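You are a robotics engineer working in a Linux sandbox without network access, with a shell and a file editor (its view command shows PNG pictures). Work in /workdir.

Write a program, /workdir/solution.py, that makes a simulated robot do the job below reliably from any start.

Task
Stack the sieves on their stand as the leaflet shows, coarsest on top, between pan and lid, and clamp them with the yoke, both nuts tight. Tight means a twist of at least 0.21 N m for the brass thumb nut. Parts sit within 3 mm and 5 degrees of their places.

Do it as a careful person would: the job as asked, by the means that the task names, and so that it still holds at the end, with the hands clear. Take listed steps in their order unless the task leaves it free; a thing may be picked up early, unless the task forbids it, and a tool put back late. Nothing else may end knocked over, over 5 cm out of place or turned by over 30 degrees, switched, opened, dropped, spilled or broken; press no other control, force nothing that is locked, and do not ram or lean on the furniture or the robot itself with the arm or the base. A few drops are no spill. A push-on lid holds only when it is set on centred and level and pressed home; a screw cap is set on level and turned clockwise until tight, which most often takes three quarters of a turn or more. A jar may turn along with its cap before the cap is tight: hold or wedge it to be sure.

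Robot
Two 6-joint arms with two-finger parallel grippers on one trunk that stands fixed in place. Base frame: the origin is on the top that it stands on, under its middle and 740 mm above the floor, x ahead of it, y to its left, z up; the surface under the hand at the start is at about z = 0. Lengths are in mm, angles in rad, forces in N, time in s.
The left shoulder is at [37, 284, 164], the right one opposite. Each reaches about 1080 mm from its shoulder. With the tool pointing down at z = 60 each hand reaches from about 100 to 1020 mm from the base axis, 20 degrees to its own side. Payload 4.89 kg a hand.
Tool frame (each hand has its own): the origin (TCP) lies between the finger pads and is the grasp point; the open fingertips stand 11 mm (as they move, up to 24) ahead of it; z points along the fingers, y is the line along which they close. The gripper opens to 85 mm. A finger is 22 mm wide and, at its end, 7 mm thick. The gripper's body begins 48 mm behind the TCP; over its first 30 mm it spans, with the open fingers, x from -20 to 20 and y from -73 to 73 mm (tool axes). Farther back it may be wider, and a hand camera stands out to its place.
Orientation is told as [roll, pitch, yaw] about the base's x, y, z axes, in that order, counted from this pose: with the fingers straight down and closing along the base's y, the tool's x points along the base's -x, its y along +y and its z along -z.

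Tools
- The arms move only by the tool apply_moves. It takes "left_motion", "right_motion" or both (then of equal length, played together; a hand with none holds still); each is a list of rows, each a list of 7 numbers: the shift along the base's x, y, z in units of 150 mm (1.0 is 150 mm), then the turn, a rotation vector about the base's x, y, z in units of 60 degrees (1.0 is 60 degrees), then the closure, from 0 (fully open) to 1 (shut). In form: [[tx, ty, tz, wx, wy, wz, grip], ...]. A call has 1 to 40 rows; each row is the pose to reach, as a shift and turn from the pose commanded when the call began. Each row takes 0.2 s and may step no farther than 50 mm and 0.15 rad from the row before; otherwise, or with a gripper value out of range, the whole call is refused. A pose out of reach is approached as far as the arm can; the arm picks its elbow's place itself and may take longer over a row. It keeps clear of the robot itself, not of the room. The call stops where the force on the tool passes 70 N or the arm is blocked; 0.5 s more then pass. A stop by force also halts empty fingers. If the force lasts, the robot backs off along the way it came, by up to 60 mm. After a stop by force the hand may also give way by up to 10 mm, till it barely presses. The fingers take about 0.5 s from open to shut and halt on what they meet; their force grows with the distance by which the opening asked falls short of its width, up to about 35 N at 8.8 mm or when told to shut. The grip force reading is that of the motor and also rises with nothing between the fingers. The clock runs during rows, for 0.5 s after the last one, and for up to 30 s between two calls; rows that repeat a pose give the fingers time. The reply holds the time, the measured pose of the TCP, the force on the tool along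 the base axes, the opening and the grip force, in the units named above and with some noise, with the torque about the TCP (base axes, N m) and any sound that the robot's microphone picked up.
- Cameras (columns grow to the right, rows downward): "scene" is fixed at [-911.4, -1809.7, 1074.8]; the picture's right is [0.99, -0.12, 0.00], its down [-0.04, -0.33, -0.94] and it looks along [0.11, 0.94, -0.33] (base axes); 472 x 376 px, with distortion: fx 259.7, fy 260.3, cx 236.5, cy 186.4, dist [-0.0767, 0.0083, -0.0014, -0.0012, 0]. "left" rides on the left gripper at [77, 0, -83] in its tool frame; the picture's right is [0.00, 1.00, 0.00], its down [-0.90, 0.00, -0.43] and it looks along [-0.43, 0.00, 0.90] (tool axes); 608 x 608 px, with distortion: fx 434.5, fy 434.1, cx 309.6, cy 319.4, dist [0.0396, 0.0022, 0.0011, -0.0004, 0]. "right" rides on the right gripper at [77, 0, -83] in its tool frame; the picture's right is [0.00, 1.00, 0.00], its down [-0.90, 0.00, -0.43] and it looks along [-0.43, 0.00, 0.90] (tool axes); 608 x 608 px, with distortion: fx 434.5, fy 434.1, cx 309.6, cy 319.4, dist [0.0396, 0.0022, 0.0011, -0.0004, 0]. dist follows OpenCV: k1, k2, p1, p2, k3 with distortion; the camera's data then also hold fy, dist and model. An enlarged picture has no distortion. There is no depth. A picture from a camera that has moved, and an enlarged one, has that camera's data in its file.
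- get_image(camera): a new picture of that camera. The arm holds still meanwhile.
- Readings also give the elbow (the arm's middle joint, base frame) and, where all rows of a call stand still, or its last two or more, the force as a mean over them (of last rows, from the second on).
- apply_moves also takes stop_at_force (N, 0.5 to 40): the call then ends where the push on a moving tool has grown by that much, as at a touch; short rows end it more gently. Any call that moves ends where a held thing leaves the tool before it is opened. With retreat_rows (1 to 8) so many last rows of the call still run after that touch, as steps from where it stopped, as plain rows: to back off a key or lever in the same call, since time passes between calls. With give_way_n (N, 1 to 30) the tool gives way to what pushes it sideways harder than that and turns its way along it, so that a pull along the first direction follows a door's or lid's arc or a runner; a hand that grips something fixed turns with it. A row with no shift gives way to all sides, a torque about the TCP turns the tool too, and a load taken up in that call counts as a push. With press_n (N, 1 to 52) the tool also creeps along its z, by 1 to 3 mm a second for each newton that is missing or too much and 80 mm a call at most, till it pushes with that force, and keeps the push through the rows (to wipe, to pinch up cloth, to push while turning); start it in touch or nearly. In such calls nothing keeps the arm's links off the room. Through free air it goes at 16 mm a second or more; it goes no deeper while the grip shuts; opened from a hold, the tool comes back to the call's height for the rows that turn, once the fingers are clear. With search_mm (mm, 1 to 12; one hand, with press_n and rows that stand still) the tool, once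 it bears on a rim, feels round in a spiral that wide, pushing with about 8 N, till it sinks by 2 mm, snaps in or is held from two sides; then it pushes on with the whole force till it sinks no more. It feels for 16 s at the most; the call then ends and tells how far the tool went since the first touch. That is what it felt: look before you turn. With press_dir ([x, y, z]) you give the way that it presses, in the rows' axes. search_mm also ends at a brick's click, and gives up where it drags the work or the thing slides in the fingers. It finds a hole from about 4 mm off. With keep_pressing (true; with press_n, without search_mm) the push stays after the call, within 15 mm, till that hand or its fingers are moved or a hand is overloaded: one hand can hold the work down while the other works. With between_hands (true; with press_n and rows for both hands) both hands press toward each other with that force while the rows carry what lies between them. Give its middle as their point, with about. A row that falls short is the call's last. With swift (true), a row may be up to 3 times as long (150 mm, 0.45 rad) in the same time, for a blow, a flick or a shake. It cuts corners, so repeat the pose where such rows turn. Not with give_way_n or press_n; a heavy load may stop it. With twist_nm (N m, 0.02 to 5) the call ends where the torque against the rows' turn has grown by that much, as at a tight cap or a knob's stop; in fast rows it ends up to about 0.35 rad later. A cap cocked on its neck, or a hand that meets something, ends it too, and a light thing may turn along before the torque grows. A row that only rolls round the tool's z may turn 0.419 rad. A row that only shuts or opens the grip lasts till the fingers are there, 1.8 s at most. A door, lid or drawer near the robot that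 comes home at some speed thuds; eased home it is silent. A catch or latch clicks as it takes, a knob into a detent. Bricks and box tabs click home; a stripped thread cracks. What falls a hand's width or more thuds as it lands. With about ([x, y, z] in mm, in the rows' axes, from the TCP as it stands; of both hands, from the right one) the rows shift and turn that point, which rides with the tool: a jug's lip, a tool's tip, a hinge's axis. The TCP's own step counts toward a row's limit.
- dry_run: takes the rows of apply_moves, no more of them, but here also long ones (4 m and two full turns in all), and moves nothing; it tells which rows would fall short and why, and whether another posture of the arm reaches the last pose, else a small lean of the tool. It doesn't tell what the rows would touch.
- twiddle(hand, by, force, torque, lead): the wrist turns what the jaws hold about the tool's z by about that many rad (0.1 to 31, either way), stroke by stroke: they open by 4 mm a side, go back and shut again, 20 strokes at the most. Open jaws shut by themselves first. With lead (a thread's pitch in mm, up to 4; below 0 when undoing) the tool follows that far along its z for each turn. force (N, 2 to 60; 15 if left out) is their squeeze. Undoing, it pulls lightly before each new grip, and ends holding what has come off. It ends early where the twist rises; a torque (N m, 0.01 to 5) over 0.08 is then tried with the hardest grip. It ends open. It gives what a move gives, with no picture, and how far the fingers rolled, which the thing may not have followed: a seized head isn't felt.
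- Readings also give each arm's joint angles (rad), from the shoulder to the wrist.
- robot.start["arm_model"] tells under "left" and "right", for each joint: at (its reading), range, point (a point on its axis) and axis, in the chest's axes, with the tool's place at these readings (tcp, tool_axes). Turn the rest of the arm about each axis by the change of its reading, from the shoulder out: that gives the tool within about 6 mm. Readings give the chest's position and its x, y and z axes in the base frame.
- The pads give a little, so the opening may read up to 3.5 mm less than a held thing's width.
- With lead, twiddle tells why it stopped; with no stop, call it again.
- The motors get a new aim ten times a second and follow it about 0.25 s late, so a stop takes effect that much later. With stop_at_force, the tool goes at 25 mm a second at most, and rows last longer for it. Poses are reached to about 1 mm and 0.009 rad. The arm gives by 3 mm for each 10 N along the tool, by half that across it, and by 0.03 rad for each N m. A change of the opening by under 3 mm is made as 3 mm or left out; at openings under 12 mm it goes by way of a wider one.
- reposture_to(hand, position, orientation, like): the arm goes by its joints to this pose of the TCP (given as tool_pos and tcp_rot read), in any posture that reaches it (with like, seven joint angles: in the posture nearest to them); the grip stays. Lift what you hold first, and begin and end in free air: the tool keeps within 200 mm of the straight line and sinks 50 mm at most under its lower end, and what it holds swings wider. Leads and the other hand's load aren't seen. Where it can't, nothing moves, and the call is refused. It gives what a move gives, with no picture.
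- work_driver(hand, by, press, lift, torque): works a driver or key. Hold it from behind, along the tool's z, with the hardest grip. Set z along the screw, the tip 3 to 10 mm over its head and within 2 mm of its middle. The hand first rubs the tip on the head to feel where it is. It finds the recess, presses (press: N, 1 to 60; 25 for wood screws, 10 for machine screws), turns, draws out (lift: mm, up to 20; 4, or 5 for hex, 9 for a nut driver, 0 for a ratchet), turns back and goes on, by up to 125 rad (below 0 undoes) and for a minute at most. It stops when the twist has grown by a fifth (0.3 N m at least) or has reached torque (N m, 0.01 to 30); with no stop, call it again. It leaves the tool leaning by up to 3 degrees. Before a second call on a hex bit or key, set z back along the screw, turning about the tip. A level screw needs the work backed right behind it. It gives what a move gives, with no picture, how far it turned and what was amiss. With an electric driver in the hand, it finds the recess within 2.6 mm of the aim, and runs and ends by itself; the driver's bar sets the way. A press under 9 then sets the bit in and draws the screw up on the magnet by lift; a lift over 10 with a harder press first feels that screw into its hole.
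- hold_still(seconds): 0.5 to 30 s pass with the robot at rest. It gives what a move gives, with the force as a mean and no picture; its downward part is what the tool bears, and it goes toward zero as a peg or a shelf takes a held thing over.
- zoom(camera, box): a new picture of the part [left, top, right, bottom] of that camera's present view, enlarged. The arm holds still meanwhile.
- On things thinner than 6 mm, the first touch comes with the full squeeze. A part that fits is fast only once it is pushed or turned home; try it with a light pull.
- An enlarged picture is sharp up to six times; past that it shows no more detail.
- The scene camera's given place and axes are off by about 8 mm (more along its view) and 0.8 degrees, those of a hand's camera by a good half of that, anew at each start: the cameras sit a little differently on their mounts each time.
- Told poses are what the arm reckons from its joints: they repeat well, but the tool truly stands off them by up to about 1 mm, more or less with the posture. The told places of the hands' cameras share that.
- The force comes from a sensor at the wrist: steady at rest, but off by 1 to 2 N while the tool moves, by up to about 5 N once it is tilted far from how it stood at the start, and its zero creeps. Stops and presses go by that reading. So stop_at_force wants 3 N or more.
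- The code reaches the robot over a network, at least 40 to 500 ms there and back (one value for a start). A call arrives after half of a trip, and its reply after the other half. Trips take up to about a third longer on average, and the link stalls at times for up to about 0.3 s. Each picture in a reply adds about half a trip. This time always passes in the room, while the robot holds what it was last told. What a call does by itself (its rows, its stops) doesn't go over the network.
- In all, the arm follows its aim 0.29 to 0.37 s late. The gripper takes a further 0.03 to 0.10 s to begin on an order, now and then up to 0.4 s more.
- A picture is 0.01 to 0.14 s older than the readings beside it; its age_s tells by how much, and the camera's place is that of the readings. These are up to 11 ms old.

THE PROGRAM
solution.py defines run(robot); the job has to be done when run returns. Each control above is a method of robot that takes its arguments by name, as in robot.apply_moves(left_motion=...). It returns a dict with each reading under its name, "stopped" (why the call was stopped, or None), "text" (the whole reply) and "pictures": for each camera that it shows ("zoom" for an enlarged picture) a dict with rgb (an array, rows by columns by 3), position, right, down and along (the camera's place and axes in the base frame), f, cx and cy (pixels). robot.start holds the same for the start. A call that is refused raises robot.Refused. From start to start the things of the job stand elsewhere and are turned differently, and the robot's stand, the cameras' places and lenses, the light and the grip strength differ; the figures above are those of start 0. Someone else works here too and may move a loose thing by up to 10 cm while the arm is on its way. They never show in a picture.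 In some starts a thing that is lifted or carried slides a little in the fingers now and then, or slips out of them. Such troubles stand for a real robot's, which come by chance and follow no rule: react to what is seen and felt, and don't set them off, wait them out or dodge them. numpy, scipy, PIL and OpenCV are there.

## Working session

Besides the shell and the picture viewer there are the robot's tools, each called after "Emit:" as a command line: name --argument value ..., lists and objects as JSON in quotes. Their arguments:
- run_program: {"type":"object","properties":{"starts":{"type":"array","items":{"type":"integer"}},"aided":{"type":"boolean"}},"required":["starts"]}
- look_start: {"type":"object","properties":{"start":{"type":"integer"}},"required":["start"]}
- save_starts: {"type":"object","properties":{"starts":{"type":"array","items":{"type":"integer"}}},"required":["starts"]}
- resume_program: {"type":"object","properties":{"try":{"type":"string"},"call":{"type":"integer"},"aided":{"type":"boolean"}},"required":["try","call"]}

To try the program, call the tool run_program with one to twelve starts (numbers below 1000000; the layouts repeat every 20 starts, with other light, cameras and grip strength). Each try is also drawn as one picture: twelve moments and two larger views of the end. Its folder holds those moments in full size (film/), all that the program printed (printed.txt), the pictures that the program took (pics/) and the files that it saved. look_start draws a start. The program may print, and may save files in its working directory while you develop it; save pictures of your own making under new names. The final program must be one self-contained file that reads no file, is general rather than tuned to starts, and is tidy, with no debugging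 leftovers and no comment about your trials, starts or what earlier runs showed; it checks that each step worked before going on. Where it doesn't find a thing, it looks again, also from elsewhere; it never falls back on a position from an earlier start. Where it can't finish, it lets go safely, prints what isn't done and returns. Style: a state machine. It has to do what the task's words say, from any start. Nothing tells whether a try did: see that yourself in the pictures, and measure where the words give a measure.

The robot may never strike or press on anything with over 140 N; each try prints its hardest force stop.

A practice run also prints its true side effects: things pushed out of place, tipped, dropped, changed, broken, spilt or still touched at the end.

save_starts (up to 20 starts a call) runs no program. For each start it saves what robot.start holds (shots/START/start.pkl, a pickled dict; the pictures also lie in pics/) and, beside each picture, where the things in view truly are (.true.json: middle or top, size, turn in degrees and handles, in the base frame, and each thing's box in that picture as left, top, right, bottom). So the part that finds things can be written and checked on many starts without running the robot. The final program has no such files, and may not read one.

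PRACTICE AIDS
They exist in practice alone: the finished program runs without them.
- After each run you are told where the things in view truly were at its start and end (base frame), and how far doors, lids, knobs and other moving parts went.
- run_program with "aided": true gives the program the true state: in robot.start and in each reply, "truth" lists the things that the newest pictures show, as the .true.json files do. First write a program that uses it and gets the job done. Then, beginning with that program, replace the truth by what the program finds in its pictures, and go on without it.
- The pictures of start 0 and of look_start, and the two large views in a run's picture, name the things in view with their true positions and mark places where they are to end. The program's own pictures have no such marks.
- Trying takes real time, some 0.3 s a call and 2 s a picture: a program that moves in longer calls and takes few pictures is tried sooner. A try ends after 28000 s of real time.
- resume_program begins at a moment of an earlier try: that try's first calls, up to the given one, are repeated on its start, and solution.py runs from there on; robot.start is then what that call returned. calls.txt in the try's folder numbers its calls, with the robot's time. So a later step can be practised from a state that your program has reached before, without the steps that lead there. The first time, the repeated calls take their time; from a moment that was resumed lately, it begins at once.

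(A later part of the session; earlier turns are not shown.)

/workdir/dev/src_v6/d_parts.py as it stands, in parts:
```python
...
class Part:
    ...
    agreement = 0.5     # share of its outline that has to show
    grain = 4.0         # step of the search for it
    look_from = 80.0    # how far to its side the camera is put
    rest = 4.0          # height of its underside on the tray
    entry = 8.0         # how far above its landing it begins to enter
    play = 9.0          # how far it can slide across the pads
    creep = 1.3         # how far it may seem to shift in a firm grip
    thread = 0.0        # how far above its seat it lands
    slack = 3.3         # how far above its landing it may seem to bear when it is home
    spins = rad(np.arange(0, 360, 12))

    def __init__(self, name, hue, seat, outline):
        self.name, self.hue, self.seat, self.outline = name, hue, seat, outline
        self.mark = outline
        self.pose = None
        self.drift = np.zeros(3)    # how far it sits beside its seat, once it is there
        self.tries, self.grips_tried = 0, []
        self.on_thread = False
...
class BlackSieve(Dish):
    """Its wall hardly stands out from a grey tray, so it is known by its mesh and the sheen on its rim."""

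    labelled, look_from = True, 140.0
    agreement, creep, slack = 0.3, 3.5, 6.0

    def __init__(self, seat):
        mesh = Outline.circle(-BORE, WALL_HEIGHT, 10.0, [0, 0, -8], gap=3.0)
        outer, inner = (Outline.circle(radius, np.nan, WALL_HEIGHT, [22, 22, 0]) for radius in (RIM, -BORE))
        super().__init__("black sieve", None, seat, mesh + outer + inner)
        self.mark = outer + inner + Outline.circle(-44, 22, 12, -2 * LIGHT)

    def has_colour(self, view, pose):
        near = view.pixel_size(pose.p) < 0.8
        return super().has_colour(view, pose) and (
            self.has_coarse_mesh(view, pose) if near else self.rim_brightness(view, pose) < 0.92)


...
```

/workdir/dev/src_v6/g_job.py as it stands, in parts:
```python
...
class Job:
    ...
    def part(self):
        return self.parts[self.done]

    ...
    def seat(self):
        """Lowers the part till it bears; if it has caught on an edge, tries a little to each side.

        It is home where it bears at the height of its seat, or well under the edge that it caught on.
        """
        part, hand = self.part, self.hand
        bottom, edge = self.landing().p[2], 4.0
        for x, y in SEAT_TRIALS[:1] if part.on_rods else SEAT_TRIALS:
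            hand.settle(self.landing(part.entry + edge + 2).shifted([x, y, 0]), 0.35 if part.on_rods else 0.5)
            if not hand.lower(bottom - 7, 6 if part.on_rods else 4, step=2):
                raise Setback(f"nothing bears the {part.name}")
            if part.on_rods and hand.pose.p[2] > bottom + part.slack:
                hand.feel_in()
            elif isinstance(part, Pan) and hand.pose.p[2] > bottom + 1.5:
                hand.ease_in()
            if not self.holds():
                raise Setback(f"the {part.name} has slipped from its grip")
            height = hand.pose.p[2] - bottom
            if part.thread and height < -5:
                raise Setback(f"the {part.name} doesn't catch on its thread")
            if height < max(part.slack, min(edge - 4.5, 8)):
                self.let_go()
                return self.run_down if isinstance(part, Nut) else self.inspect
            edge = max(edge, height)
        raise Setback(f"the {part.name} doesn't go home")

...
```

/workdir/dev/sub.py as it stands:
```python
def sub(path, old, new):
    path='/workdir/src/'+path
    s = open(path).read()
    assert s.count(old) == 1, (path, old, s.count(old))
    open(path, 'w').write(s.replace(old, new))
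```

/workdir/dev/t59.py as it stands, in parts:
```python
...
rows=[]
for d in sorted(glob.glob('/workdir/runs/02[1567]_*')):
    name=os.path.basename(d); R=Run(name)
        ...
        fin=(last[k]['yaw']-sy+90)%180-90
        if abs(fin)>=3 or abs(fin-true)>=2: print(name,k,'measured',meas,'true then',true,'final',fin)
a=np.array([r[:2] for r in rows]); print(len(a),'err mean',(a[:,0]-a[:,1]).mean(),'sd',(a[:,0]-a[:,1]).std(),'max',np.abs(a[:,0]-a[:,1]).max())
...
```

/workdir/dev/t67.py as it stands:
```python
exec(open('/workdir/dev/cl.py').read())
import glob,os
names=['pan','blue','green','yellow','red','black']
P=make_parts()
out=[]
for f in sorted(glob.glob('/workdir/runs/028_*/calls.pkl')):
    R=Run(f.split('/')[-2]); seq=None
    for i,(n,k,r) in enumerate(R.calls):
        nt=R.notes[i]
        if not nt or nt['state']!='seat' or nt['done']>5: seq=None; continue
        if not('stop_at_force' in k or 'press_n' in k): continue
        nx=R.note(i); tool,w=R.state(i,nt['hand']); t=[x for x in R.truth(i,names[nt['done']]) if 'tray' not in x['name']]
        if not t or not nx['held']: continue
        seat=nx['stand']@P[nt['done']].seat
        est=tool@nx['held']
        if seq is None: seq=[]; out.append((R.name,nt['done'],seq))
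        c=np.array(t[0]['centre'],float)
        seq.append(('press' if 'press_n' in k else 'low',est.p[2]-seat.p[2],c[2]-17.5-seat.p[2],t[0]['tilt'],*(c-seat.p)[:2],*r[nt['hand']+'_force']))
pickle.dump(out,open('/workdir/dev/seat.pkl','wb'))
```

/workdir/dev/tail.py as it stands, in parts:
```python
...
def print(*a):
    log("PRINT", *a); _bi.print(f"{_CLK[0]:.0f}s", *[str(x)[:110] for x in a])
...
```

Emit:
run_program --starts '[170,171,172,173,174,175,176,177,178,179,181,182]' --aided true

```text
start 170: the program ran to its end; ended at 1002 s after 441 calls; force stops 0; side effects: none; picture: runs/029_start170/film.png
truly, at the start (base frame, mm): sieve stand middle [317.0, -34.0, 112.0], turned -92.0 degrees; receiver pan middle [325.0, -236.0, 22.0], turned -91.0 degrees; blue sieve middle [437.0, 303.0, 22.0], turned -120.0 degrees; green sieve middle [459.0, -237.0, 22.0], turned -104.0 degrees; yellow sieve middle [297.0, 167.0, 22.0], turned -86.0 degrees; red sieve middle [437.0, 167.0, 22.0], turned -69.0 degrees; black sieve middle [297.0, 303.0, 22.0], turned -52.0 degrees; sieve lid middle [458.0, -373.0, 23.0], turned -91.0 degrees; clamp yoke middle [232.0, -303.0, 17.0], turned -91.0 degrees; sieve stack leaflet middle [647.0, -5.0, 133.0], turned -88.0 degrees; sieve clamp tray middle [363.0, -304.0, 6.0], turned -91.0 degrees; sieve tray middle [365.0, 235.0, 5.0], turned -90.0 degrees
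truly, at the end (base frame, mm): sieve stand middle [317.0, -34.0, 112.0], turned -92.0 degrees; receiver pan middle [317.0, -33.0, 40.0], turned -45.0 degrees; blue sieve middle [317.0, -33.0, 67.0], turned -91.0 degrees; green sieve middle [317.0, -34.0, 94.0], turned -92.0 degrees; yellow sieve middle [318.0, -33.0, 121.0], turned -92.0 degrees; red sieve middle [318.0, -33.0, 148.0], turned -92.0 degrees; black sieve middle [318.0, -34.0, 175.0], turned -90.0 degrees; sieve lid middle [317.0, -34.0, 203.0], turned -44.0 degrees; clamp yoke middle [317.0, -33.0, 202.0], turned -92.0 degrees; sieve clamp tray middle [363.0, -304.0, 6.0], turned -91.0 degrees
truly, parts that move: card tray right outer wall turns from 90 (shut) to 0 (open) degrees: 0 at the start, 0 to 0 on the way, 0 at the end; card tray right inner wall turns from 90 (shut) to 0 (open) degrees: 0 at the start, 0 to 0 on the way, 0 at the end
300s approach: the red sieve isn't where it was
1002s The stack is built and clamped.

start 171: the program ran to its end; ended at 922 s after 436 calls; force stops 0; side effects: none; picture: runs/029_start171/film.png
truly, at the start (base frame, mm): sieve stand middle [319.0, -33.0, 112.0], turned -94.0 degrees; receiver pan middle [327.0, -247.0, 22.0], turned -90.0 degrees; blue sieve middle [442.0, 316.0, 22.0], turned -120.0 degrees; green sieve middle [461.0, -247.0, 22.0], turned -103.0 degrees; red sieve middle [441.0, 180.0, 22.0], turned -69.0 degrees; black sieve middle [302.0, 317.0, 22.0], turned -52.0 degrees; sieve lid middle [461.0, -383.0, 23.0], turned -90.0 degrees; clamp yoke middle [234.0, -315.0, 17.0], turned -90.0 degrees; sieve stack leaflet middle [651.0, 11.0, 133.0], turned -92.0 degrees; sieve tray middle [370.0,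 248.0, 5.0], turned -90.0 degrees; sieve clamp tray middle [365.0, -315.0, 6.0], turned -90.0 degrees
truly, at the end (base frame, mm): sieve stand middle [319.0, -33.0, 112.0], turned -94.0 degrees; receiver pan middle [318.0, -33.0, 40.0], turned -44.0 degrees; blue sieve middle [318.0, -32.0, 67.0], turned -94.0 degrees; green sieve middle [319.0, -32.0, 94.0], turned -94.0 degrees; yellow sieve middle [318.0, -32.0, 121.0], turned -93.0 degrees; red sieve middle [319.0, -32.0, 148.0], turned -93.0 degrees; black sieve middle [319.0, -32.0, 175.0], turned -94.0 degrees; clamp yoke middle [319.0, -32.0, 202.0], turned -94.0 degrees; sieve clamp tray middle [365.0, -315.0, 6.0], turned -90.0 degrees; sieve tray middle [370.0, 248.0, 5.0], turned -90.0 degrees
truly, parts that move: card tray right front ear turns from 90 (shut) to 0 (open) degrees: 0 at the start, 0 to 0 on the way, 0 at the end; card tray right outer wall turns from 90 (shut) to 0 (open) degrees: 0 at the start, 0 to 0 on the way, 0 at the end; card tray right back ear turns from 90 (shut) to 0 (open) degrees: 0 at the start, 0 to 0 on the way, 0 at the end; card tray right inner wall turns from 90 (shut) to 0 (open) degrees: 0 at the start, 0 to 0 on the way, 0 at the end
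241s approach: the yellow sieve isn't where it was
922s The stack is built and clamped.

start 172: the program ran to its end; ended at 945 s after 407 calls; force stops 0; side effects: none; picture: runs/029_start172/film.png
truly, at the start (base frame, mm): sieve stand middle [313.0, -30.0, 112.0], turned -93.0 degrees; receiver pan middle [332.0, -235.0, 22.0], turned -91.0 degrees; blue sieve middle [437.0, 303.0, 22.0], turned -120.0 degrees; green sieve middle [466.0, -236.0, 22.0], turned -104.0 degrees; yellow sieve middle [297.0, 167.0, 22.0], turned -86.0 degrees; red sieve middle [437.0, 167.0, 22.0], turned -69.0 degrees; black sieve middle [297.0, 303.0, 22.0], turned -52.0 degrees; sieve lid middle [465.0, -372.0, 23.0], turned -91.0 degrees; clamp yoke middle [239.0, -302.0, 17.0], turned -91.0 degrees; brass thumb nut middle [330.0, -326.0, 12.0], turned 135.0 degrees; brass thumb nut middle [331.0, -405.0, 12.0], turned 89.0 degrees; sieve stack leaflet middle [658.0, -87.0, 133.0], turned -91.0 degrees; sieve tray middle [365.0, 235.0, 5.0], turned -90.0 degrees; sieve clamp tray middle [370.0, -303.0, 6.0], turned -91.0 degrees
truly, at the end (base frame, mm): sieve stand middle [313.0, -30.0, 112.0], turned -93.0 degrees; receiver pan middle [313.0, -31.0, 40.0], turned -45.0 degrees; blue sieve middle [313.0, -30.0, 67.0], turned -93.0 degrees; green sieve middle [314.0, -30.0, 94.0], turned -92.0 degrees; yellow sieve middle [314.0, -31.0, 121.0], turned -94.0 degrees; red sieve middle [314.0, -31.0, 148.0], turned -93.0 degrees; black sieve middle [314.0, -31.0, 175.0], turned -93.0 degrees; sieve lid middle [315.0, -30.0, 203.0], turned -45.0 degrees; clamp yoke middle [313.0, -31.0, 202.0], turned -93.0 degrees; brass thumb nut middle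 [309.0, -102.0, 216.0], turned 96.0 degrees; brass thumb nut middle [317.0, 42.0, 216.0], turned 9.0 degrees; sieve clamp tray middle [370.0, -303.0, 6.0], turned -91.0 degrees
944s The stack is built and clamped.

start 173: the program ran to its end; ended at 880 s after 426 calls; force stops 0; side effects: none; picture: runs/029_start173/film.png
truly, at the start (base frame, mm): sieve stand middle [255.0, 10.0, 112.0], turned -90.0 degrees; receiver pan middle [277.0, -197.0, 22.0], turned -90.0 degrees; blue sieve middle [387.0, 343.0, 22.0], turned -121.0 degrees; green sieve middle [411.0, -197.0, 22.0], turned -103.0 degrees; yellow sieve middle [245.0, 208.0, 22.0], turned -87.0 degrees; red sieve middle [385.0, 207.0, 22.0], turned -70.0 degrees; black sieve middle [247.0, 344.0, 22.0], turned -53.0 degrees; sieve lid middle [411.0, -333.0, 23.0], turned -90.0 degrees; clamp yoke middle [184.0, -265.0, 17.0], turned -90.0 degrees; brass thumb nut middle [282.0, -321.0, 12.0], turned -126.0 degrees; brass thumb nut middle [277.0, -367.0, 12.0], turned 90.0 degrees; sieve stack leaflet middle [606.0, 48.0, 133.0], turned -92.0 degrees; sieve clamp tray middle [315.0, -265.0, 6.0], turned -90.0 degrees; sieve tray middle [314.0, 276.0, 5.0], turned -91.0 degrees
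truly, at the end (base frame, mm): sieve stand middle [255.0, 10.0, 112.0], turned -90.0 degrees; receiver pan middle [254.0, 10.0, 40.0], turned -40.0 degrees; blue sieve middle [255.0, 10.0, 67.0], turned -89.0 degrees; green sieve middle [256.0, 10.0, 94.0], turned -90.0 degrees; yellow sieve middle [256.0, 10.0, 121.0], turned -90.0 degrees; red sieve middle [256.0, 10.0, 148.0], turned -90.0 degrees; black sieve middle [256.0, 10.0, 175.0], turned -89.0 degrees; sieve lid middle [256.0, 9.0, 203.0], turned -30.0 degrees; clamp yoke middle [255.0, 10.0, 202.0], turned -90.0 degrees; brass thumb nut middle [255.0, -62.0, 216.0], turned 142.0 degrees; brass thumb nut middle [255.0, 82.0, 216.0], turned -13.0 degrees; sieve tray middle [314.0, 276.0, 5.0], turned -91.0 degrees; sieve clamp tray middle [315.0, -265.0, 6.0], turned -90.0 degrees
880s The stack is built and clamped.

start 174: the program ran to its end; ended at 981 s after 439 calls; force stops 0; side effects: none; picture: runs/029_start174/film.png
truly, at the start (base frame, mm): sieve stand middle [314.0, -34.0, 112.0], turned -85.0 degrees; receiver pan middle [321.0, -261.0, 22.0], turned -89.0 degrees; blue sieve middle [437.0, 303.0, 22.0], turned -120.0 degrees; green sieve middle [455.0, -259.0, 22.0], turned -102.0 degrees; yellow sieve middle [297.0, 167.0, 22.0], turned -86.0 degrees; red sieve middle [437.0, 167.0, 22.0], turned -69.0 degrees; sieve lid middle [456.0, -395.0, 23.0], turned -89.0 degrees; clamp yoke middle [229.0, -330.0, 17.0], turned -89.0 degrees; sieve stack leaflet middle [646.0, -40.0, 133.0], turned -88.0 degrees; sieve tray middle [365.0, 235.0, 5.0], turned -90.0 degrees; sieve clamp tray middle [360.0, -328.0, 6.0], turned -89.0 degrees
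truly, at the end (base frame, mm): sieve stand middle [314.0, -35.0, 112.0], turned -86.0 degrees; receiver pan middle [314.0, -35.0, 40.0], turned -37.0 degrees; blue sieve middle [314.0, -35.0, 67.0], turned -86.0 degrees; green sieve middle [314.0, -35.0, 94.0], turned -86.0 degrees; yellow sieve middle [314.0, -35.0, 121.0], turned -85.0 degrees; red sieve middle [315.0, -35.0, 148.0], turned -86.0 degrees; black sieve middle [315.0, -34.0, 175.0], turned -85.0 degrees; sieve lid middle [314.0, -34.0, 203.0], turned -37.0 degrees; clamp yoke middle [313.0, -34.0, 202.0], turned -86.0 degrees; brass thumb nut middle [308.0, 37.0, 216.0], turned 11.0 degrees; sieve clamp tray middle [360.0, -328.0, 6.0], turned -89.0 degrees
truly, parts that move: card tray right front ear turns from 90 (shut) to 0 (open) degrees: 0 at the start, 0 to 0 on the way, 0 at the end; card tray right outer wall turns from 90 (shut) to 0 (open) degrees: 0 at the start, 0 to 0 on the way, 0 at the end; card tray right back ear turns from 90 (shut) to 0 (open) degrees: 0 at the start, 0 to 0 on the way, 0 at the end; card tray right inner wall turns from 90 (shut) to 0 (open) degrees: 0 at the start, 0 to 0 on the way, 0 at the end
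252s approach: the yellow sieve isn't where it was
981s The stack is built and clamped.

start 175: the program ran to its end; ended at 1026 s after 502 calls; force stops 0; side effects: none; picture: runs/029_start175/film.png
truly, at the start (base frame, mm): sieve stand middle [315.0, -51.0, 112.0], turned -94.0 degrees; receiver pan middle [327.0, -247.0, 22.0], turned -90.0 degrees; blue sieve middle [437.0, 303.0, 22.0], turned -120.0 degrees; green sieve middle [461.0, -247.0, 22.0], turned -103.0 degrees; red sieve middle [437.0, 167.0, 22.0], turned -69.0 degrees; black sieve middle [297.0, 303.0, 22.0], turned -52.0 degrees; sieve lid middle [461.0, -383.0, 23.0], turned -90.0 degrees; clamp yoke middle [234.0, -315.0, 17.0], turned -90.0 degrees; sieve stack leaflet middle [651.0, -45.0, 133.0], turned -86.0 degrees; sieve tray middle [365.0, 235.0, 5.0], turned -90.0 degrees; sieve clamp tray middle [365.0, -315.0, 6.0], turned -90.0 degrees
truly, at the end (base frame, mm): sieve stand middle [315.0, -51.0, 112.0], turned -94.0 degrees; receiver pan middle [315.0, -51.0, 40.0], turned -53.0 degrees; blue sieve middle [315.0, -50.0, 67.0], turned -95.0 degrees; green sieve middle [315.0, -51.0, 94.0], turned -93.0 degrees; yellow sieve middle [315.0, -51.0, 121.0], turned -94.0 degrees; red sieve middle [315.0, -51.0, 148.0], turned -95.0 degrees; black sieve middle [315.0, -51.0, 175.0], turned -94.0 degrees; sieve lid middle [315.0, -51.0, 203.0], turned -34.0 degrees; clamp yoke middle [316.0, -51.0, 202.0], turned -94.0 degrees; brass thumb nut middle [320.0, 21.0, 216.0], turned 10.0 degrees; sieve clamp tray middle [365.0, -315.0, 6.0], turned -90.0 degrees
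truly, parts that move: card tray right inner wall turns from 90 (shut) to 0 (open) degrees: 0 at the start, 0 to 0 on the way, 0 at the end
240s inspect: the blue sieve sits 0.8 mm and 5 degrees off
1026s The stack is built and clamped.

start 176: the program ran to its end; ended at 883 s after 422 calls; force stops 0; side effects: none; picture: runs/029_start176/film.png
truly, at the start (base frame, mm): sieve stand middle [305.0, -40.0, 112.0], turned -90.0 degrees; receiver pan middle [328.0, -253.0, 22.0], turned -91.0 degrees; blue sieve middle [437.0, 303.0, 22.0], turned -120.0 degrees; green sieve middle [462.0, -255.0, 22.0], turned -104.0 degrees; yellow sieve middle [297.0, 167.0, 22.0], turned -86.0 degrees; black sieve middle [297.0, 303.0, 22.0], turned -52.0 degrees; sieve lid middle [471.0, -410.0, 23.0], turned -50.0 degrees; clamp yoke middle [234.0, -319.0, 17.0], turned -91.0 degrees; sieve stack leaflet middle [640.0, -40.0, 133.0], turned -90.0 degrees; sieve tray middle [365.0, 235.0, 5.0], turned -90.0 degrees; sieve clamp tray middle [365.0, -321.0, 6.0], turned -91.0 degrees
truly, at the end (base frame, mm): sieve stand middle [305.0, -40.0, 112.0], turned -90.0 degrees; receiver pan middle [305.0, -40.0, 40.0], turned -44.0 degrees; blue sieve middle [305.0, -40.0, 67.0], turned -90.0 degrees; green sieve middle [305.0, -40.0, 94.0], turned -91.0 degrees; yellow sieve middle [305.0, -40.0, 121.0], turned -89.0 degrees; red sieve middle [306.0, -40.0, 148.0], turned -89.0 degrees; black sieve middle [306.0, -40.0, 175.0], turned -89.0 degrees; sieve lid middle [305.0, -40.0, 203.0], turned 10.0 degrees; clamp yoke middle [305.0, -39.0, 202.0], turned -90.0 degrees; sieve clamp tray middle [365.0, -322.0, 6.0], turned -91.0 degrees
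truly, parts that move: card tray right inner wall turns from 90 (shut) to 0 (open) degrees: 0 at the start, 0 to 0 on the way, 0 at the end
883s The stack is built and clamped.

start 177: the program ran to its end; ended at 944 s after 458 calls; force stops 0; side effects: none; picture: runs/029_start177/film.png
truly, at the start (base frame, mm): sieve stand middle [317.0, -32.0, 112.0], turned -86.0 degrees; receiver pan middle [327.0, -247.0, 22.0], turned -90.0 degrees; blue sieve middle [437.0, 303.0, 22.0], turned -120.0 degrees; green sieve middle [461.0, -247.0, 22.0], turned -103.0 degrees; yellow sieve middle [292.0, 154.0, 22.0], turned 2.0 degrees; red sieve middle [437.0, 167.0, 22.0], turned -69.0 degrees; black sieve middle [297.0, 303.0, 22.0], turned -52.0 degrees; sieve lid middle [461.0, -383.0, 23.0], turned -90.0 degrees; clamp yoke middle [235.0, -299.0, 17.0], turned -95.0 degrees; sieve stack leaflet middle [659.0, -27.0, 133.0], turned -88.0 degrees; sieve tray middle [365.0, 235.0, 5.0], turned -90.0 degrees; sieve clamp tray middle [365.0, -315.0, 6.0], turned -90.0 degrees
truly, at the end (base frame, mm): sieve stand middle [317.0, -32.0, 112.0], turned -86.0 degrees; receiver pan middle [317.0, -32.0, 40.0], turned -27.0 degrees; blue sieve middle [317.0, -32.0, 67.0], turned -86.0 degrees; green sieve middle [317.0, -32.0, 94.0], turned -89.0 degrees; yellow sieve middle [317.0, -32.0, 121.0], turned -86.0 degrees; red sieve middle [318.0, -32.0, 148.0], turned -85.0 degrees; black sieve middle [318.0, -32.0, 175.0], turned -86.0 degrees; sieve lid middle [318.0, -31.0, 203.0], turned -38.0 degrees; clamp yoke middle [316.0, -32.0, 202.0], turned -86.0 degrees; brass thumb nut middle [321.0, -104.0, 216.0], turned 63.0 degrees; sieve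 clamp tray middle [365.0, -315.0, 6.0], turned -90.0 degrees
truly, parts that move: card tray right inner wall turns from 90 (shut) to 0 (open) degrees: 0 at the start, 0 to 0 on the way, 0 at the end
283s carry: the move was stopped in row 4 (left hand): the held thing left the tool; the commanded pose is now the 
451s approach: the first nut isn't where it was
944s The stack is built and clamped.

start 178: the program ran to its end; ended at 1106 s after 470 calls; force stops 0; side effects: none; picture: runs/029_start178/film.png
truly, at the start (base frame, mm): sieve stand middle [305.0, -40.0, 112.0], turned -90.0 degrees; receiver pan middle [327.0, -249.0, 22.0], turned -91.0 degrees; blue sieve middle [437.0, 303.0, 22.0], turned -120.0 degrees; green sieve middle [461.0, -252.0, 22.0], turned -104.0 degrees; yellow sieve middle [297.0, 167.0, 22.0], turned -86.0 degrees; red sieve middle [437.0, 167.0, 22.0], turned -69.0 degrees; black sieve middle [297.0, 303.0, 22.0], turned -52.0 degrees; sieve lid middle [458.0, -388.0, 23.0], turned -91.0 degrees; clamp yoke middle [232.0, -315.0, 17.0], turned -91.0 degrees; sieve stack leaflet middle [647.0, -55.0, 133.0], turned -89.0 degrees; sieve tray middle [365.0, 235.0, 5.0], turned -90.0 degrees; sieve clamp tray middle [363.0, -318.0, 6.0], turned -91.0 degrees
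truly, at the end (base frame, mm): sieve stand middle [305.0, -40.0, 112.0], turned -90.0 degrees; receiver pan middle [305.0, -40.0, 40.0], turned 16.0 degrees; blue sieve middle [305.0, -39.0, 67.0], turned -89.0 degrees; green sieve middle [305.0, -40.0, 94.0], turned -91.0 degrees; yellow sieve middle [305.0, -40.0, 121.0], turned -90.0 degrees; red sieve middle [305.0, -41.0, 148.0], turned -93.0 degrees; black sieve middle [305.0, -40.0, 175.0], turned -89.0 degrees; sieve lid middle [305.0, -41.0, 203.0], turned -31.0 degrees; clamp yoke middle [305.0, -40.0, 202.0], turned -90.0 degrees; brass thumb nut middle [305.0, 32.0, 216.0], turned 17.0 degrees; sieve clamp tray middle [363.0, -318.0, 6.0], turned -91.0 degrees
truly, parts that move: card tray right front ear turns from 90 (shut) to 0 (open) degrees: 0 at the start, 0 to 0 on the way, 0 at the end; card tray right outer wall turns from 90 (shut) to 0 (open) degrees: 0 at the start, 0 to 0 on the way, 0 at the end; card tray right back ear turns from 90 (shut) to 0 (open) degrees: 0 at the start, 0 to 0 on the way, 0 at the end; card tray right inner wall turns from 90 (shut) to 0 (open) degrees: 0 at the start, 0 to 0 on the way, 0 at the end
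143s aim: the pan has slid too far in the fingers
260s inspect: the blue sieve sits 0.9 mm and 4 degrees off
1106s The stack is built and clamped.

start 179: the program ran to its end; ended at 875 s after 408 calls; force stops 0; side effects: none; picture: runs/029_start179/film.png
truly, at the start (base frame, mm): sieve stand middle [305.0, -40.0, 112.0], turned -90.0 degrees; receiver pan middle [322.0, -238.0, 22.0], turned -88.0 degrees; blue sieve middle [446.0, 323.0, 22.0], turned -88.0 degrees; green sieve middle [456.0, -233.0, 22.0], turned -101.0 degrees; yellow sieve middle [299.0, 180.0, 22.0], turned -86.0 degrees; red sieve middle [439.0, 179.0, 22.0], turned -69.0 degrees; black sieve middle [300.0, 316.0, 22.0], turned -52.0 degrees; sieve lid middle [461.0, -369.0, 23.0], turned -88.0 degrees; clamp yoke middle [231.0, -310.0, 17.0], turned -88.0 degrees; sieve stack leaflet middle [648.0, -21.0, 133.0], turned -88.0 degrees; sieve clamp tray middle [362.0, -305.0, 6.0], turned -88.0 degrees; sieve tray middle [368.0, 248.0, 5.0], turned -90.0 degrees
truly, at the end (base frame, mm): sieve stand middle [305.0, -40.0, 112.0], turned -90.0 degrees; receiver pan middle [305.0, -39.0, 40.0], turned -40.0 degrees; blue sieve middle [305.0, -40.0, 67.0], turned -91.0 degrees; green sieve middle [306.0, -40.0, 94.0], turned -91.0 degrees; yellow sieve middle [306.0, -40.0, 121.0], turned -91.0 degrees; red sieve middle [306.0, -39.0, 148.0], turned -92.0 degrees; black sieve middle [307.0, -39.0, 175.0], turned -90.0 degrees; sieve lid middle [306.0, -40.0, 203.0], turned -40.0 degrees; clamp yoke middle [305.0, -40.0, 202.0], turned -90.0 degrees; brass thumb nut middle [305.0, 32.0, 216.0], turned 9.0 degrees; sieve clamp tray middle [362.0, -305.0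, 6.0], turned -88.0 degrees; sieve tray middle [368.0, 248.0, 5.0], turned -90.0 degrees
truly, parts that move: card tray front wall turns from 90 (shut) to 0 (open) degrees: 0 at the start, 0 to 0 on the way, 0 at the end; card tray right front ear turns from 90 (shut) to 0 (open) degrees: 0 at the start, 0 to 0 on the way, 0 at the end; card tray back wall turns from 90 (shut) to 0 (open) degrees: 0 at the start, 0 to 0 on the way, 0 at the end; card tray right outer wall turns from 90 (shut) to 0 (open) degrees: 0 at the start, 0 to 0 on the way, 0 at the end; card tray right inner wall turns from 90 (shut) to 0 (open) degrees: 0 at the start, 0 to 0 on the way, 0 at the end
874s The stack is built and clamped.

start 181: the program ran to its end; ended at 1199 s after 541 calls; force stops 0; side effects: none; picture: runs/029_start181/film.png
truly, at the start (base frame, mm): sieve stand middle [318.0, -55.0, 112.0], turned -87.0 degrees; receiver pan middle [320.0, -259.0, 22.0], turned -86.0 degrees; blue sieve middle [437.0, 303.0, 22.0], turned -120.0 degrees; green sieve middle [454.0, -251.0, 22.0], turned -99.0 degrees; yellow sieve middle [297.0, 167.0, 22.0], turned -86.0 degrees; red sieve middle [437.0, 167.0, 22.0], turned -69.0 degrees; black sieve middle [297.0, 303.0, 22.0], turned -52.0 degrees; sieve lid middle [462.0, -387.0, 23.0], turned -86.0 degrees; clamp yoke middle [232.0, -333.0, 17.0], turned -86.0 degrees; sieve stack leaflet middle [656.0, -62.0, 133.0], turned -92.0 degrees; sieve clamp tray middle [362.0, -325.0, 6.0], turned -86.0 degrees; sieve tray middle [365.0, 235.0, 5.0], turned -90.0 degrees
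truly, at the end (base frame, mm): sieve stand middle [318.0, -55.0, 112.0], turned -87.0 degrees; receiver pan middle [318.0, -54.0, 40.0], turned 11.0 degrees; blue sieve middle [318.0, -54.0, 67.0], turned -84.0 degrees; green sieve middle [318.0, -54.0, 94.0], turned -86.0 degrees; yellow sieve middle [318.0, -54.0, 121.0], turned -87.0 degrees; red sieve middle [319.0, -54.0, 148.0], turned -87.0 degrees; black sieve middle [319.0, -54.0, 175.0], turned -85.0 degrees; sieve lid middle [319.0, -54.0, 203.0], turned -36.0 degrees; clamp yoke middle [319.0, -55.0, 202.0], turned -87.0 degrees; sieve clamp tray middle [362.0, -325.0, 6.0], turned -86.0 degrees
truly, parts that move: card tray right inner wall turns from 90 (shut) to 0 (open) degrees: 0 at the start, 0 to 0 on the way, 0 at the end
131s approach: the pan isn't where it was
294s inspect: the green sieve sits 2.1 mm and 5 degrees off
346s inspect: the green sieve sits 2.3 mm and 4 degrees off
442s inspect: the yellow sieve sits 1.5 mm and 4 degrees off
1199s The stack is built and clamped.

start 182: the program ran to its end; ended at 941 s after 419 calls; force stops 0; side effects: none; picture: runs/029_start182/film.png
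truly, at the start (base frame, mm): sieve stand middle [305.0, 10.0, 112.0], turned -90.0 degrees; receiver pan middle [327.0, -197.0, 22.0], turned -90.0 degrees; blue sieve middle [437.0, 353.0, 22.0], turned -120.0 degrees; green sieve middle [461.0, -197.0, 22.0], turned -103.0 degrees; yellow sieve middle [297.0, 217.0, 22.0], turned -86.0 degrees; red sieve middle [437.0, 217.0, 22.0], turned -69.0 degrees; black sieve middle [297.0, 353.0, 22.0], turned -52.0 degrees; sieve lid middle [461.0, -333.0, 23.0], turned -90.0 degrees; clamp yoke middle [234.0, -265.0, 17.0], turned -90.0 degrees; brass thumb nut middle [327.0, -307.0, 12.0], turned 90.0 degrees; brass thumb nut middle [327.0, -367.0, 12.0], turned 90.0 degrees; sieve stack leaflet middle [656.0, -25.0, 133.0], turned -89.0 degrees; sieve clamp tray middle [365.0, -265.0, 6.0], turned -90.0 degrees; sieve tray middle [365.0, 285.0, 5.0], turned -90.0 degrees
truly, at the end (base frame, mm): sieve stand middle [305.0, 10.0, 112.0], turned -90.0 degrees; receiver pan middle [305.0, 10.0, 40.0], turned -40.0 degrees; blue sieve middle [306.0, 10.0, 67.0], turned -90.0 degrees; green sieve middle [306.0, 10.0, 94.0], turned -89.0 degrees; yellow sieve middle [306.0, 10.0, 121.0], turned -90.0 degrees; red sieve middle [306.0, 11.0, 148.0], turned -90.0 degrees; black sieve middle [306.0, 11.0, 175.0], turned -89.0 degrees; sieve lid middle [306.0, 11.0, 203.0], turned -42.0 degrees; clamp yoke middle [304.0, 10.0, 202.0], turned -90.0 degrees; brass thumb nut middle [305.0, -62.0, 216.0], turned 5.0 degrees; brass thumb nut middle [305.0, 82.0, 216.0], turned 7.0 degrees; sieve tray middle [365.0, 285.0, 5.0], turned -90.0 degrees; sieve clamp tray middle [365.0, -265.0, 6.0], turned -90.0 degrees
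941s The stack is built and clamped.
```

```bash
cd /workdir && export OMP_NUM_THREADS=1 && for s in 029_start175:blue 029_start178:blue 029_start181:green 029_start181:yellow 028_start131:yellow 028_start127:blue 028_start127:green 029_start178:red 029_start177:green; do echo "== $s"; grep -E "(READ_LABEL|CHOOSE_GRIP|APPROACH|GRIP|CARRY|AIM|SEAT|INSPECT) ${s#*:}" runs/${s%:*}/log.txt | head -8 | sed 's/ sieve//; s/cpu.*//' | cut -c1-170; done; sed -i 's/028_/029_/' dev/t67.py && python3 dev/t67.py; python3 - <<'EOF'
import pickle,numpy as np
o=pickle.load(open('/workdir/dev/seat.pkl','rb'))
for n,d,s in o:
    if len(s)>1: print(n,d,' '.join(f"{x[0][0]}{x[1]:.1f}/{x[2]:.1f}/{x[3]}" for x in s[:9]))
EOF
```

```text
== 029_start175:blue
 204.3 #134 READ_LABEL blue [435.8 303.1   3.8] yaw 150.0 tilt 0.0 T [([437.0, 303.0, 22.0], -120.0, 0)] 
 204.3 #135 CHOOSE_GRIP blue left cost 9.4 pick 0 lean 0 spare None T [([437.0, 303.0, 22.0], -120.0, 0)] 
 211.9 #138 APPROACH blue [435.6 302.8   4.2] yaw 150.0 tilt 0.0 T [([437.0, 303.0, 22.0], -120.0, 0)] 
 218.5 #144 GRIP blue held [-0.4 -1.  -0.1] [0.  0.1 0. ] at [434.7 302.5   4.2] yaw 150.0 tilt 0.0 w 4.0 T [([436.0, 303.0, 22.0], -121.0, 0)] 
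 226.2 #148 CARRY blue held [ 0.2 -0.6  3.7] [0.  0.1 0. ] at [314.9 -50.9 249.6] yaw 176.4 tilt 0.3 w 4.0 T [([316.0, -50.0, 269.0], -97.0, 1)] 
 229.1 #150 AIM blue held [ 0.5 -1.3  8.9] [0.  0.1 0. ] at [313.8 -50.5  65.2] yaw 176.3 tilt 0.1 w 3.5 off [-0.09 -0.18  0.  ] T [([315.0, -50.0, 83.0], -98.0, 1)] 
 237.0 #155 SEAT blue  T [([316.0, -51.0, 68.0], -99.0, 0)] 
 240.2 #158 INSPECT blue drift [0. 0. 0.] T [([316.0, -51.0, 68.0], -99.0, 0)] 
== 029_start178:blue
 218.7 #134 READ_LABEL blue [438.1 303.    3.6] yaw 150.0 tilt 0.0 T [([437.0, 303.0, 22.0], -120.0, 0)] 
 218.7 #135 CHOOSE_GRIP blue left cost 9.4 pick 0 lean 0 spare None T [([437.0, 303.0, 22.0], -120.0, 0)] 
 227.3 #138 APPROACH blue [437.9 303.1   4.5] yaw 150.0 tilt 0.0 T [([437.0, 303.0, 22.0], -120.0, 0)] 
 235.8 #144 GRIP blue held [-0.4  0.2 -0.6] [ 0.   0.  -0.4] at [437.9 302.9   4.5] yaw 150.0 tilt 0.0 w 4.0 T [([437.0, 303.0, 22.0], -120.0, 0)] 
 244.5 #148 CARRY blue held [-1.7  0.3  2.5] [-0.  -0.  -0.4] at [307.1 -41.5 251. ] yaw -179.6 tilt 0.1 w 3.6 T [([306.0, -41.0, 269.0], -86.0, 0)] 
 248.2 #150 AIM blue held [-1.3  0.3  2.2] [ 0.   0.  -0.4] at [306.6 -39.7  70.6] yaw -179.6 tilt 0.2 w 3.6 off [0.16 0.18 0.  ] T [([306.0, -39.0, 88.0], -85.0, 0)] 
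 256.7 #154 SEAT blue  T [([305.0, -40.0, 68.0], -86.0, 0)] 
 260.5 #157 INSPECT blue drift [0. 0. 0.] T [([305.0, -40.0, 68.0], -86.0, 0)] 
== 029_start181:green
 254.5 #156 READ_LABEL green [ 453.4 -250.1    4.1] yaw 171.0 tilt 0.0 T [([454.0, -251.0, 22.0], -99.0, 0)] 
 254.5 #157 CHOOSE_GRIP green right cost 7.4 pick 0 lean 0 spare None T [([454.0, -251.0, 22.0], -99.0, 0)] 
 262.2 #160 APPROACH green [ 453.1 -250.6    4.1] yaw 171.0 tilt 0.0 T [([454.0, -251.0, 22.0], -99.0, 0)] 
 269.5 #165 GRIP green held [-0.1  1.2 -0.2] [ 0.1 -0.1 -0.3] at [ 451.9 -250.1    4.1] yaw 171.0 tilt 0.0 w 4.1 T [([453.0, -251.0, 22.0], -99.0, 0)] 
 277.3 #169 CARRY green held [ 1.3  1.4 -0.2] [ 0.1 -0.1 -0.3] at [318.1 -55.5 253.8] yaw -176.5 tilt 0.4 w 3.6 T [([320.0, -55.0, 269.0], -83.0, 1)] 
 280.8 #171 AIM green held [ 1.   1.7 -0.2] [ 0.1 -0.1 -0.3] at [317.6 -53.9  97.3] yaw -176.6 tilt 0.2 w 3.6 off [ 0.51  0.24 -0.  ] T [([319.0, -54.0, 112.0], -83.0, 0)
 290.2 #176 SEAT green  T [([320.0, -54.0, 95.0], -83.0, 0)] 
 294.1 #179 INSPECT green drift [0. 0. 0.] T [([320.0, -54.0, 95.0], -83.0, 0)] 
== 029_start181:yellow
 400.5 #256 READ_LABEL yellow [297.9 167.1   4.1] yaw -176.0 tilt 0.0 T [([297.0, 167.0, 22.0], -86.0, 0)] 
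 400.5 #257 CHOOSE_GRIP yellow left cost 6.8 pick 0 lean 0 spare None T [([297.0, 167.0, 22.0], -86.0, 0)] 
 407.9 #260 APPROACH yellow [297.7 166.6   4.1] yaw -176.0 tilt 0.0 T [([297.0, 167.0, 22.0], -86.0, 0)] 
 413.6 #264 GRIP yellow held [-0.4  0.5 -0.3] [-0.  -0.1  0.2] at [298.5 166.2   4.1] yaw -176.0 tilt 0.0 w 4.1 T [([298.0, 167.0, 22.0], -87.0, 0)] 
 421.4 #268 CARRY yellow held [-0.2  0.4 -0.3] [-0.  -0.1  0.2] at [318.3 -55.3 253.5] yaw -177.0 tilt 0.3 w 4.1 T [([318.0, -55.0, 271.0], -88.0, 0)] 
 424.4 #270 AIM yellow held [-0.7  0.5 -0.3] [-0.  -0.1  0.2] at [319.1 -55.3 124.6] yaw -176.5 tilt 0.1 w 4.1 off [-0.03  0.42  0.  ] T [([319.0, -55.0, 142.0], -87.0, 0
 438.6 #279 SEAT yellow  T [([318.0, -53.0, 122.0], -91.0, 0)] 
 442.4 #282 INSPECT yellow drift [0. 0. 0.] T [([318.0, -53.0, 122.0], -91.0, 0)] 
== 028_start131:yellow
 272.9 #180 READ_LABEL yellow [300.4 182.5   3.8] yaw -176.0 tilt 0.0 T [([301.0, 181.0, 22.0], -86.0, 0)] 
 272.9 #181 CHOOSE_GRIP yellow left cost 6.9 pick 0 lean 0 spare None T [([301.0, 181.0, 22.0], -86.0, 0)] 
 280.1 #184 APPROACH yellow [300.6 181.7   3.7] yaw -176.0 tilt 0.0 T [([301.0, 181.0, 22.0], -86.0, 0)] 
 285.4 #188 GRIP yellow held [ 0.4 -0.2  0.1] [-0.1 -0.1  0.3] at [300.4 182.4   3.7] yaw -176.0 tilt 0.0 w 4.0 T [([301.0, 181.0, 22.0], -86.0, 0)] 
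 292.1 #192 CARRY yellow held [ 0.8 -0.8  2.5] [-0.1 -0.1  0.3] at [318.2 -31.1 250.9] yaw 175.7 tilt 0.3 w 3.5 T [([319.0, -32.0, 268.0], -99.0, 0)] 
 294.9 #194 AIM yellow held [ 1.1 -0.4  2.1] [-0.1 -0.1  0.3] at [318.6 -29.9 124.2] yaw 175.7 tilt 0.4 w 3.5 off [ 0.38  0.67 -0.  ] T [([319.0, -31.0, 142.0], -99.0, 1)
 304.1 #200 SEAT yellow  T [([320.0, -32.0, 122.0], -99.0, 0)] 
 307.5 #203 INSPECT yellow drift [0. 0. 0.] T [([320.0, -32.0, 122.0], -99.0, 0)] 
== 028_start127:blue
 176.5 #113 READ_LABEL blue [436.8 352.6   4.1] yaw 150.0 tilt 0.0 T [([437.0, 353.0, 22.0], -120.0, 0)] 
 176.5 #114 CHOOSE_GRIP blue left cost 10.0 pick 0 lean 0 spare None T [([437.0, 353.0, 22.0], -120.0, 0)] 
 184.5 #117 APPROACH blue [436.4 352.7   4.1] yaw 150.0 tilt 0.0 T [([437.0, 353.0, 22.0], -120.0, 0)] 
 191.8 #123 GRIP blue held [-0.6 -0.6  0.4] [ 0.  -0.1 -0.2] at [435.4 352.5   4.1] yaw 150.0 tilt 0.0 w 4.0 T [([436.0, 353.0, 22.0], -121.0, 0)] 
 199.8 #127 CARRY blue held [ 0.5 -1.1  0.4] [ 0.  -0.1 -0.2] at [307.   13.4 253.2] yaw 177.9 tilt 0.1 w 4.0 T [([308.0, 14.0, 269.0], -96.0, 0)] 
 203.3 #129 AIM blue held [ 0.3 -0.9  2.1] [ 0.  -0.1 -0.2] at [308.8  12.9  68.4] yaw 178.4 tilt 0.2 w 4.0 off [-0.12 -0.03  0.  ] T [([310.0, 13.0, 86.0], -95.0, 0)] 
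 220.8 #140 SEAT blue  T [([308.0, 13.0, 68.0], -96.0, 0)] 
 224.3 #143 INSPECT blue drift [0. 0. 0.] T [([308.0, 13.0, 68.0], -96.0, 0)] 
== 028_start127:green
 275.9 #184 READ_LABEL green [ 460.7 -185.7    3.5] yaw 169.0 tilt 0.0 T [([460.0, -186.0, 22.0], -101.0, 0)] 
 275.9 #185 CHOOSE_GRIP green right cost 7.0 pick 0 lean 0 spare None T [([460.0, -186.0, 22.0], -101.0, 0)] 
 282.4 #188 APPROACH green [ 460.6 -186.1    3.5] yaw 169.0 tilt 0.0 T [([460.0, -186.0, 22.0], -101.0, 0)] 
 287.3 #192 GRIP green held [-0.6 -0.2 -0.4] [ 0.  -0.1 -0.4] at [ 460.8 -186.5    3.5] yaw 169.0 tilt 0.0 w 4.0 T [([461.0, -187.0, 22.0], -101.0, 0)] 
 294.7 #196 CARRY green held [ 0.3 -1.1  3.6] [ 0.  -0.1 -0.4] at [309.9  13.1 251.2] yaw 178.2 tilt 0.4 w 3.6 T [([309.0, 12.0, 270.0], -88.0, 1)] 
 297.8 #198 AIM green held [ 0.2 -0.7  2.8] [ 0.  -0.1 -0.4] at [309.2  13.7  96.8] yaw 178.2 tilt 0.2 w 3.6 off [ 0.08  0.17 -0.  ] T [([309.0, 13.0, 116.0], -88.0, 0)] 
 305.4 #202 SEAT green  T [([309.0, 13.0, 95.0], -88.0, 0)] 
 308.9 #205 INSPECT green drift [0. 0. 0.] T [([309.0, 13.0, 95.0], -88.0, 0)] 
== 029_start178:red
 405.5 #254 READ_LABEL red [438.3 166.6   3.4] yaw -159.0 tilt 0.0 T [([437.0, 167.0, 22.0], -69.0, 0)] 
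 405.5 #255 CHOOSE_GRIP red left cost 6.5 pick 24 lean 0 spare None T [([437.0, 167.0, 22.0], -69.0, 0)] 
 411.6 #258 APPROACH red [437.7 166.3   4. ] yaw -159.0 tilt 0.0 T [([437.0, 167.0, 22.0], -69.0, 0)] 
 417.1 #262 GRIP red held [-0.4 -0.7  0.2] [0.2 0.2 0. ] at [437.7 165.6   4. ] yaw -135.0 tilt 0.0 w 3.6 T [([437.0, 167.0, 22.0], -70.0, 0)] 
 424.8 #266 CARRY red held [-0.9 -0.8  3.4] [0.2 0.2 0. ] at [306.4 -42.1 250.8] yaw -155.6 tilt 0.4 w 3.2 T [([306.0, -41.0, 268.0], -92.0, 0)] 
 427.4 #268 AIM red held [-0.8 -0.4  2.7] [0.2 0.2 0. ] at [307.1 -40.1 151.8] yaw -155.9 tilt 0.1 w 3.2 off [ 0.03 -0.12 -0.  ] T [([306.0, -39.0, 169.0], -93.0, 0)] 
 435.1 #272 SEAT red  T [([305.0, -41.0, 149.0], -92.0, 0)] 
 438.4 #275 INSPECT red drift [ 0.32 -0.7  -0.  ] T [([305.0, -41.0, 149.0], -92.0, 0)] 
== 029_start177:green
 184.7 #137 READ_LABEL green [ 461.5 -248.1    3.7] yaw 167.0 tilt 0.0 T [([461.0, -247.0, 22.0], -103.0, 0)] 
 184.7 #138 CHOOSE_GRIP green right cost 7.3 pick 0 lean 0 spare None T [([461.0, -247.0, 22.0], -103.0, 0)] 
 190.8 #141 APPROACH green [ 461.2 -248.     3.2] yaw 167.0 tilt 0.0 T [([461.0, -247.0, 22.0], -103.0, 0)] 
 195.5 #145 GRIP green held [ 0.8 -0.6  0.4] [-0.1  0.1  0.1] at [ 462.1 -248.7    3.2] yaw 167.0 tilt 0.0 w 3.9 T [([462.0, -248.0, 22.0], -103.0, 0)] 
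 202.4 #149 CARRY green held [ 0.9 -0.6  0.4] [-0.1  0.1  0.1] at [317.4 -34.  253.7] yaw -176.0 tilt 0.1 w 3.9 T [([317.0, -33.0, 272.0], -87.0, 0)] 
 205.3 #151 AIM green held [ 1.  -0.1  0.4] [-0.1  0.1  0.1] at [317.6 -33.2  97.2] yaw -176.0 tilt 0.1 w 3.9 off [ 0.34 -0.18 -0.  ] T [([317.0, -32.0, 114.0], -89.0, 0)
 216.2 #159 SEAT green  T [([317.0, -31.0, 95.0], -89.0, 0)] 
 219.5 #162 INSPECT green drift [ 0.55  0.89 -0.  ] T [([317.0, -31.0, 95.0], -89.0, 0)] 
029_start171 1 l4.3/4.5/0 l6.1/5.5/0 l0.5/0.5/1
029_start175 0 l5.6/2.5/1 p3.6/1.5/2 l6.2/3.5/3 p4.4/2.5/3 l5.5/3.5/3 p4.4/2.5/3 l6.6/4.5/3 p4.6/3.5/4 l4.6/2.5/3
029_start178 0 l3.0/2.5/0 p0.1/0.5/0
029_start181 0 l2.1/2.5/1 p0.8/0.5/1
029_start182 0 l2.3/1.5/1 p0.6/0.5/0
```

```bash
cd /workdir && export OMP_NUM_THREADS=1 && sed -i "s/02\[1567\]_/02[156789]_/" dev/t59.py && cat >> dev/t59.py <<'EOF'
print('final',np.bincount(np.abs(np.array(FIN)[:,0]).astype(int)),'change',np.bincount(np.abs(np.array(FIN)[:,1]).astype(int)))
EOF
sed -i 's/^rows=\[\]/rows=[]; FIN=[]/; s/^        if abs(fin)>=3/        FIN.append((fin,fin-true))\n        if abs(fin)>=3/' dev/t59.py; python3 dev/t59.py | tail -22
```

```text
025_start125 green sieve measured -1.9 true then -2.0 final -3.0
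025_start125 yellow sieve measured 1.0 true then 1.0 final -1.0
025_start125 red sieve measured 2.0 true then 2.0 final -1.0
025_start134 black sieve measured 3.4 true then 4.0 final 3.0
026_start133 blue sieve measured -3.0 true then -2.0 final -3.0
026_start133 red sieve measured -3.0 true then -3.0 final -3.0
027_start140 red sieve measured 0.9 true then 1.0 final -1.0
027_start144 red sieve measured 2.2 true then 2.0 final -4.0
027_start146 red sieve measured -2.6 true then -3.0 final -3.0
028_start123 red sieve measured -3.0 true then -3.0 final -3.0
028_start144 blue sieve measured 3.2 true then 3.0 final 3.0
029_start177 green sieve measured -3.0 true then -3.0 final -3.0
029_start178 red sieve measured -3.2 true then -2.0 final -3.0
029_start181 blue sieve measured 2.7 true then 3.0 final 3.0
323 err mean -0.03340048234895342 sd 0.3715911283439086 max 1.3290816434658388
[205  71  11   5   7  18   6]
green sieve -0.01 0.24 true mean 0.27
blue sieve -0.05 0.44 true mean -0.25
red sieve -0.02 0.33 true mean 0.0
black sieve -0.05 0.39 true mean 0.41
yellow sieve -0.02 0.4 true mean -0.72
final [124 128  29  12   1] change [249  41   2   1   0   0   1]
```

```bash
cd /workdir && python3 - <<'EOF'
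exec(open('/workdir/dev/sub.py').read())
sub('d_parts.py','''    slack = 3.3         # how far above its landing it may seem to bear when it is home
''','''    shortfall = 3.3     # how far above its landing it may seem to stop when it is home
''')
sub('d_parts.py','agreement, creep, slack = 0.3','agreement, creep, shortfall = 0.3')
sub('g_job.py','max(part.slack, ','max(part.shortfall, ')
sub('g_job.py','bottom + part.slack:','bottom + part.shortfall:')
EOF
grep -n "part.slack" src/*.py; sh dev/build.sh final; awk 'length>120' solution.py; grep -n "open(\|pickle\|truth\|import" solution.py; rm -rf dev/src_v7; cp -r src dev/src_v7; python3 - <<'EOF'
import ast,re
src=open('/workdir/solution.py').read(); t=ast.parse(src)
names=[n.name for n in ast.walk(t) if isinstance(n,(ast.FunctionDef,ast.ClassDef))]+[n.id for n in ast.walk(t) if isinstance(n,ast.Name) and isinstance(n.ctx,ast.Store)]+[n.attr for n in ast.walk(t) if isinstance(n,ast.Attribute) and isinstance(n.ctx,ast.Store)]+[a.name for n in ast.walk(t) if isinstance(n,(ast.Import,ast.ImportFrom)) for a in n.names]
print([n for n in sorted(set(names)) if len(re.findall(r'\b'+n+r'\b',src))<2])
EOF
md5sum solution.py
```

```text
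1668 solution.py
6:from dataclasses import dataclass
7:from itertools import islice, product
8:from operator import itemgetter
10:import cv2
11:import numpy as np
12:from scipy.ndimage import gaussian_filter1d
13:from scipy.optimize import least_squares
14:from scipy.spatial.distance import cdist
15:from scipy.spatial.transform import Rotation
['__add__', '__call__', '__matmul__', 'numpy']
ddc437ad80ccf16a139be6a1751fee5e  solution.py
```

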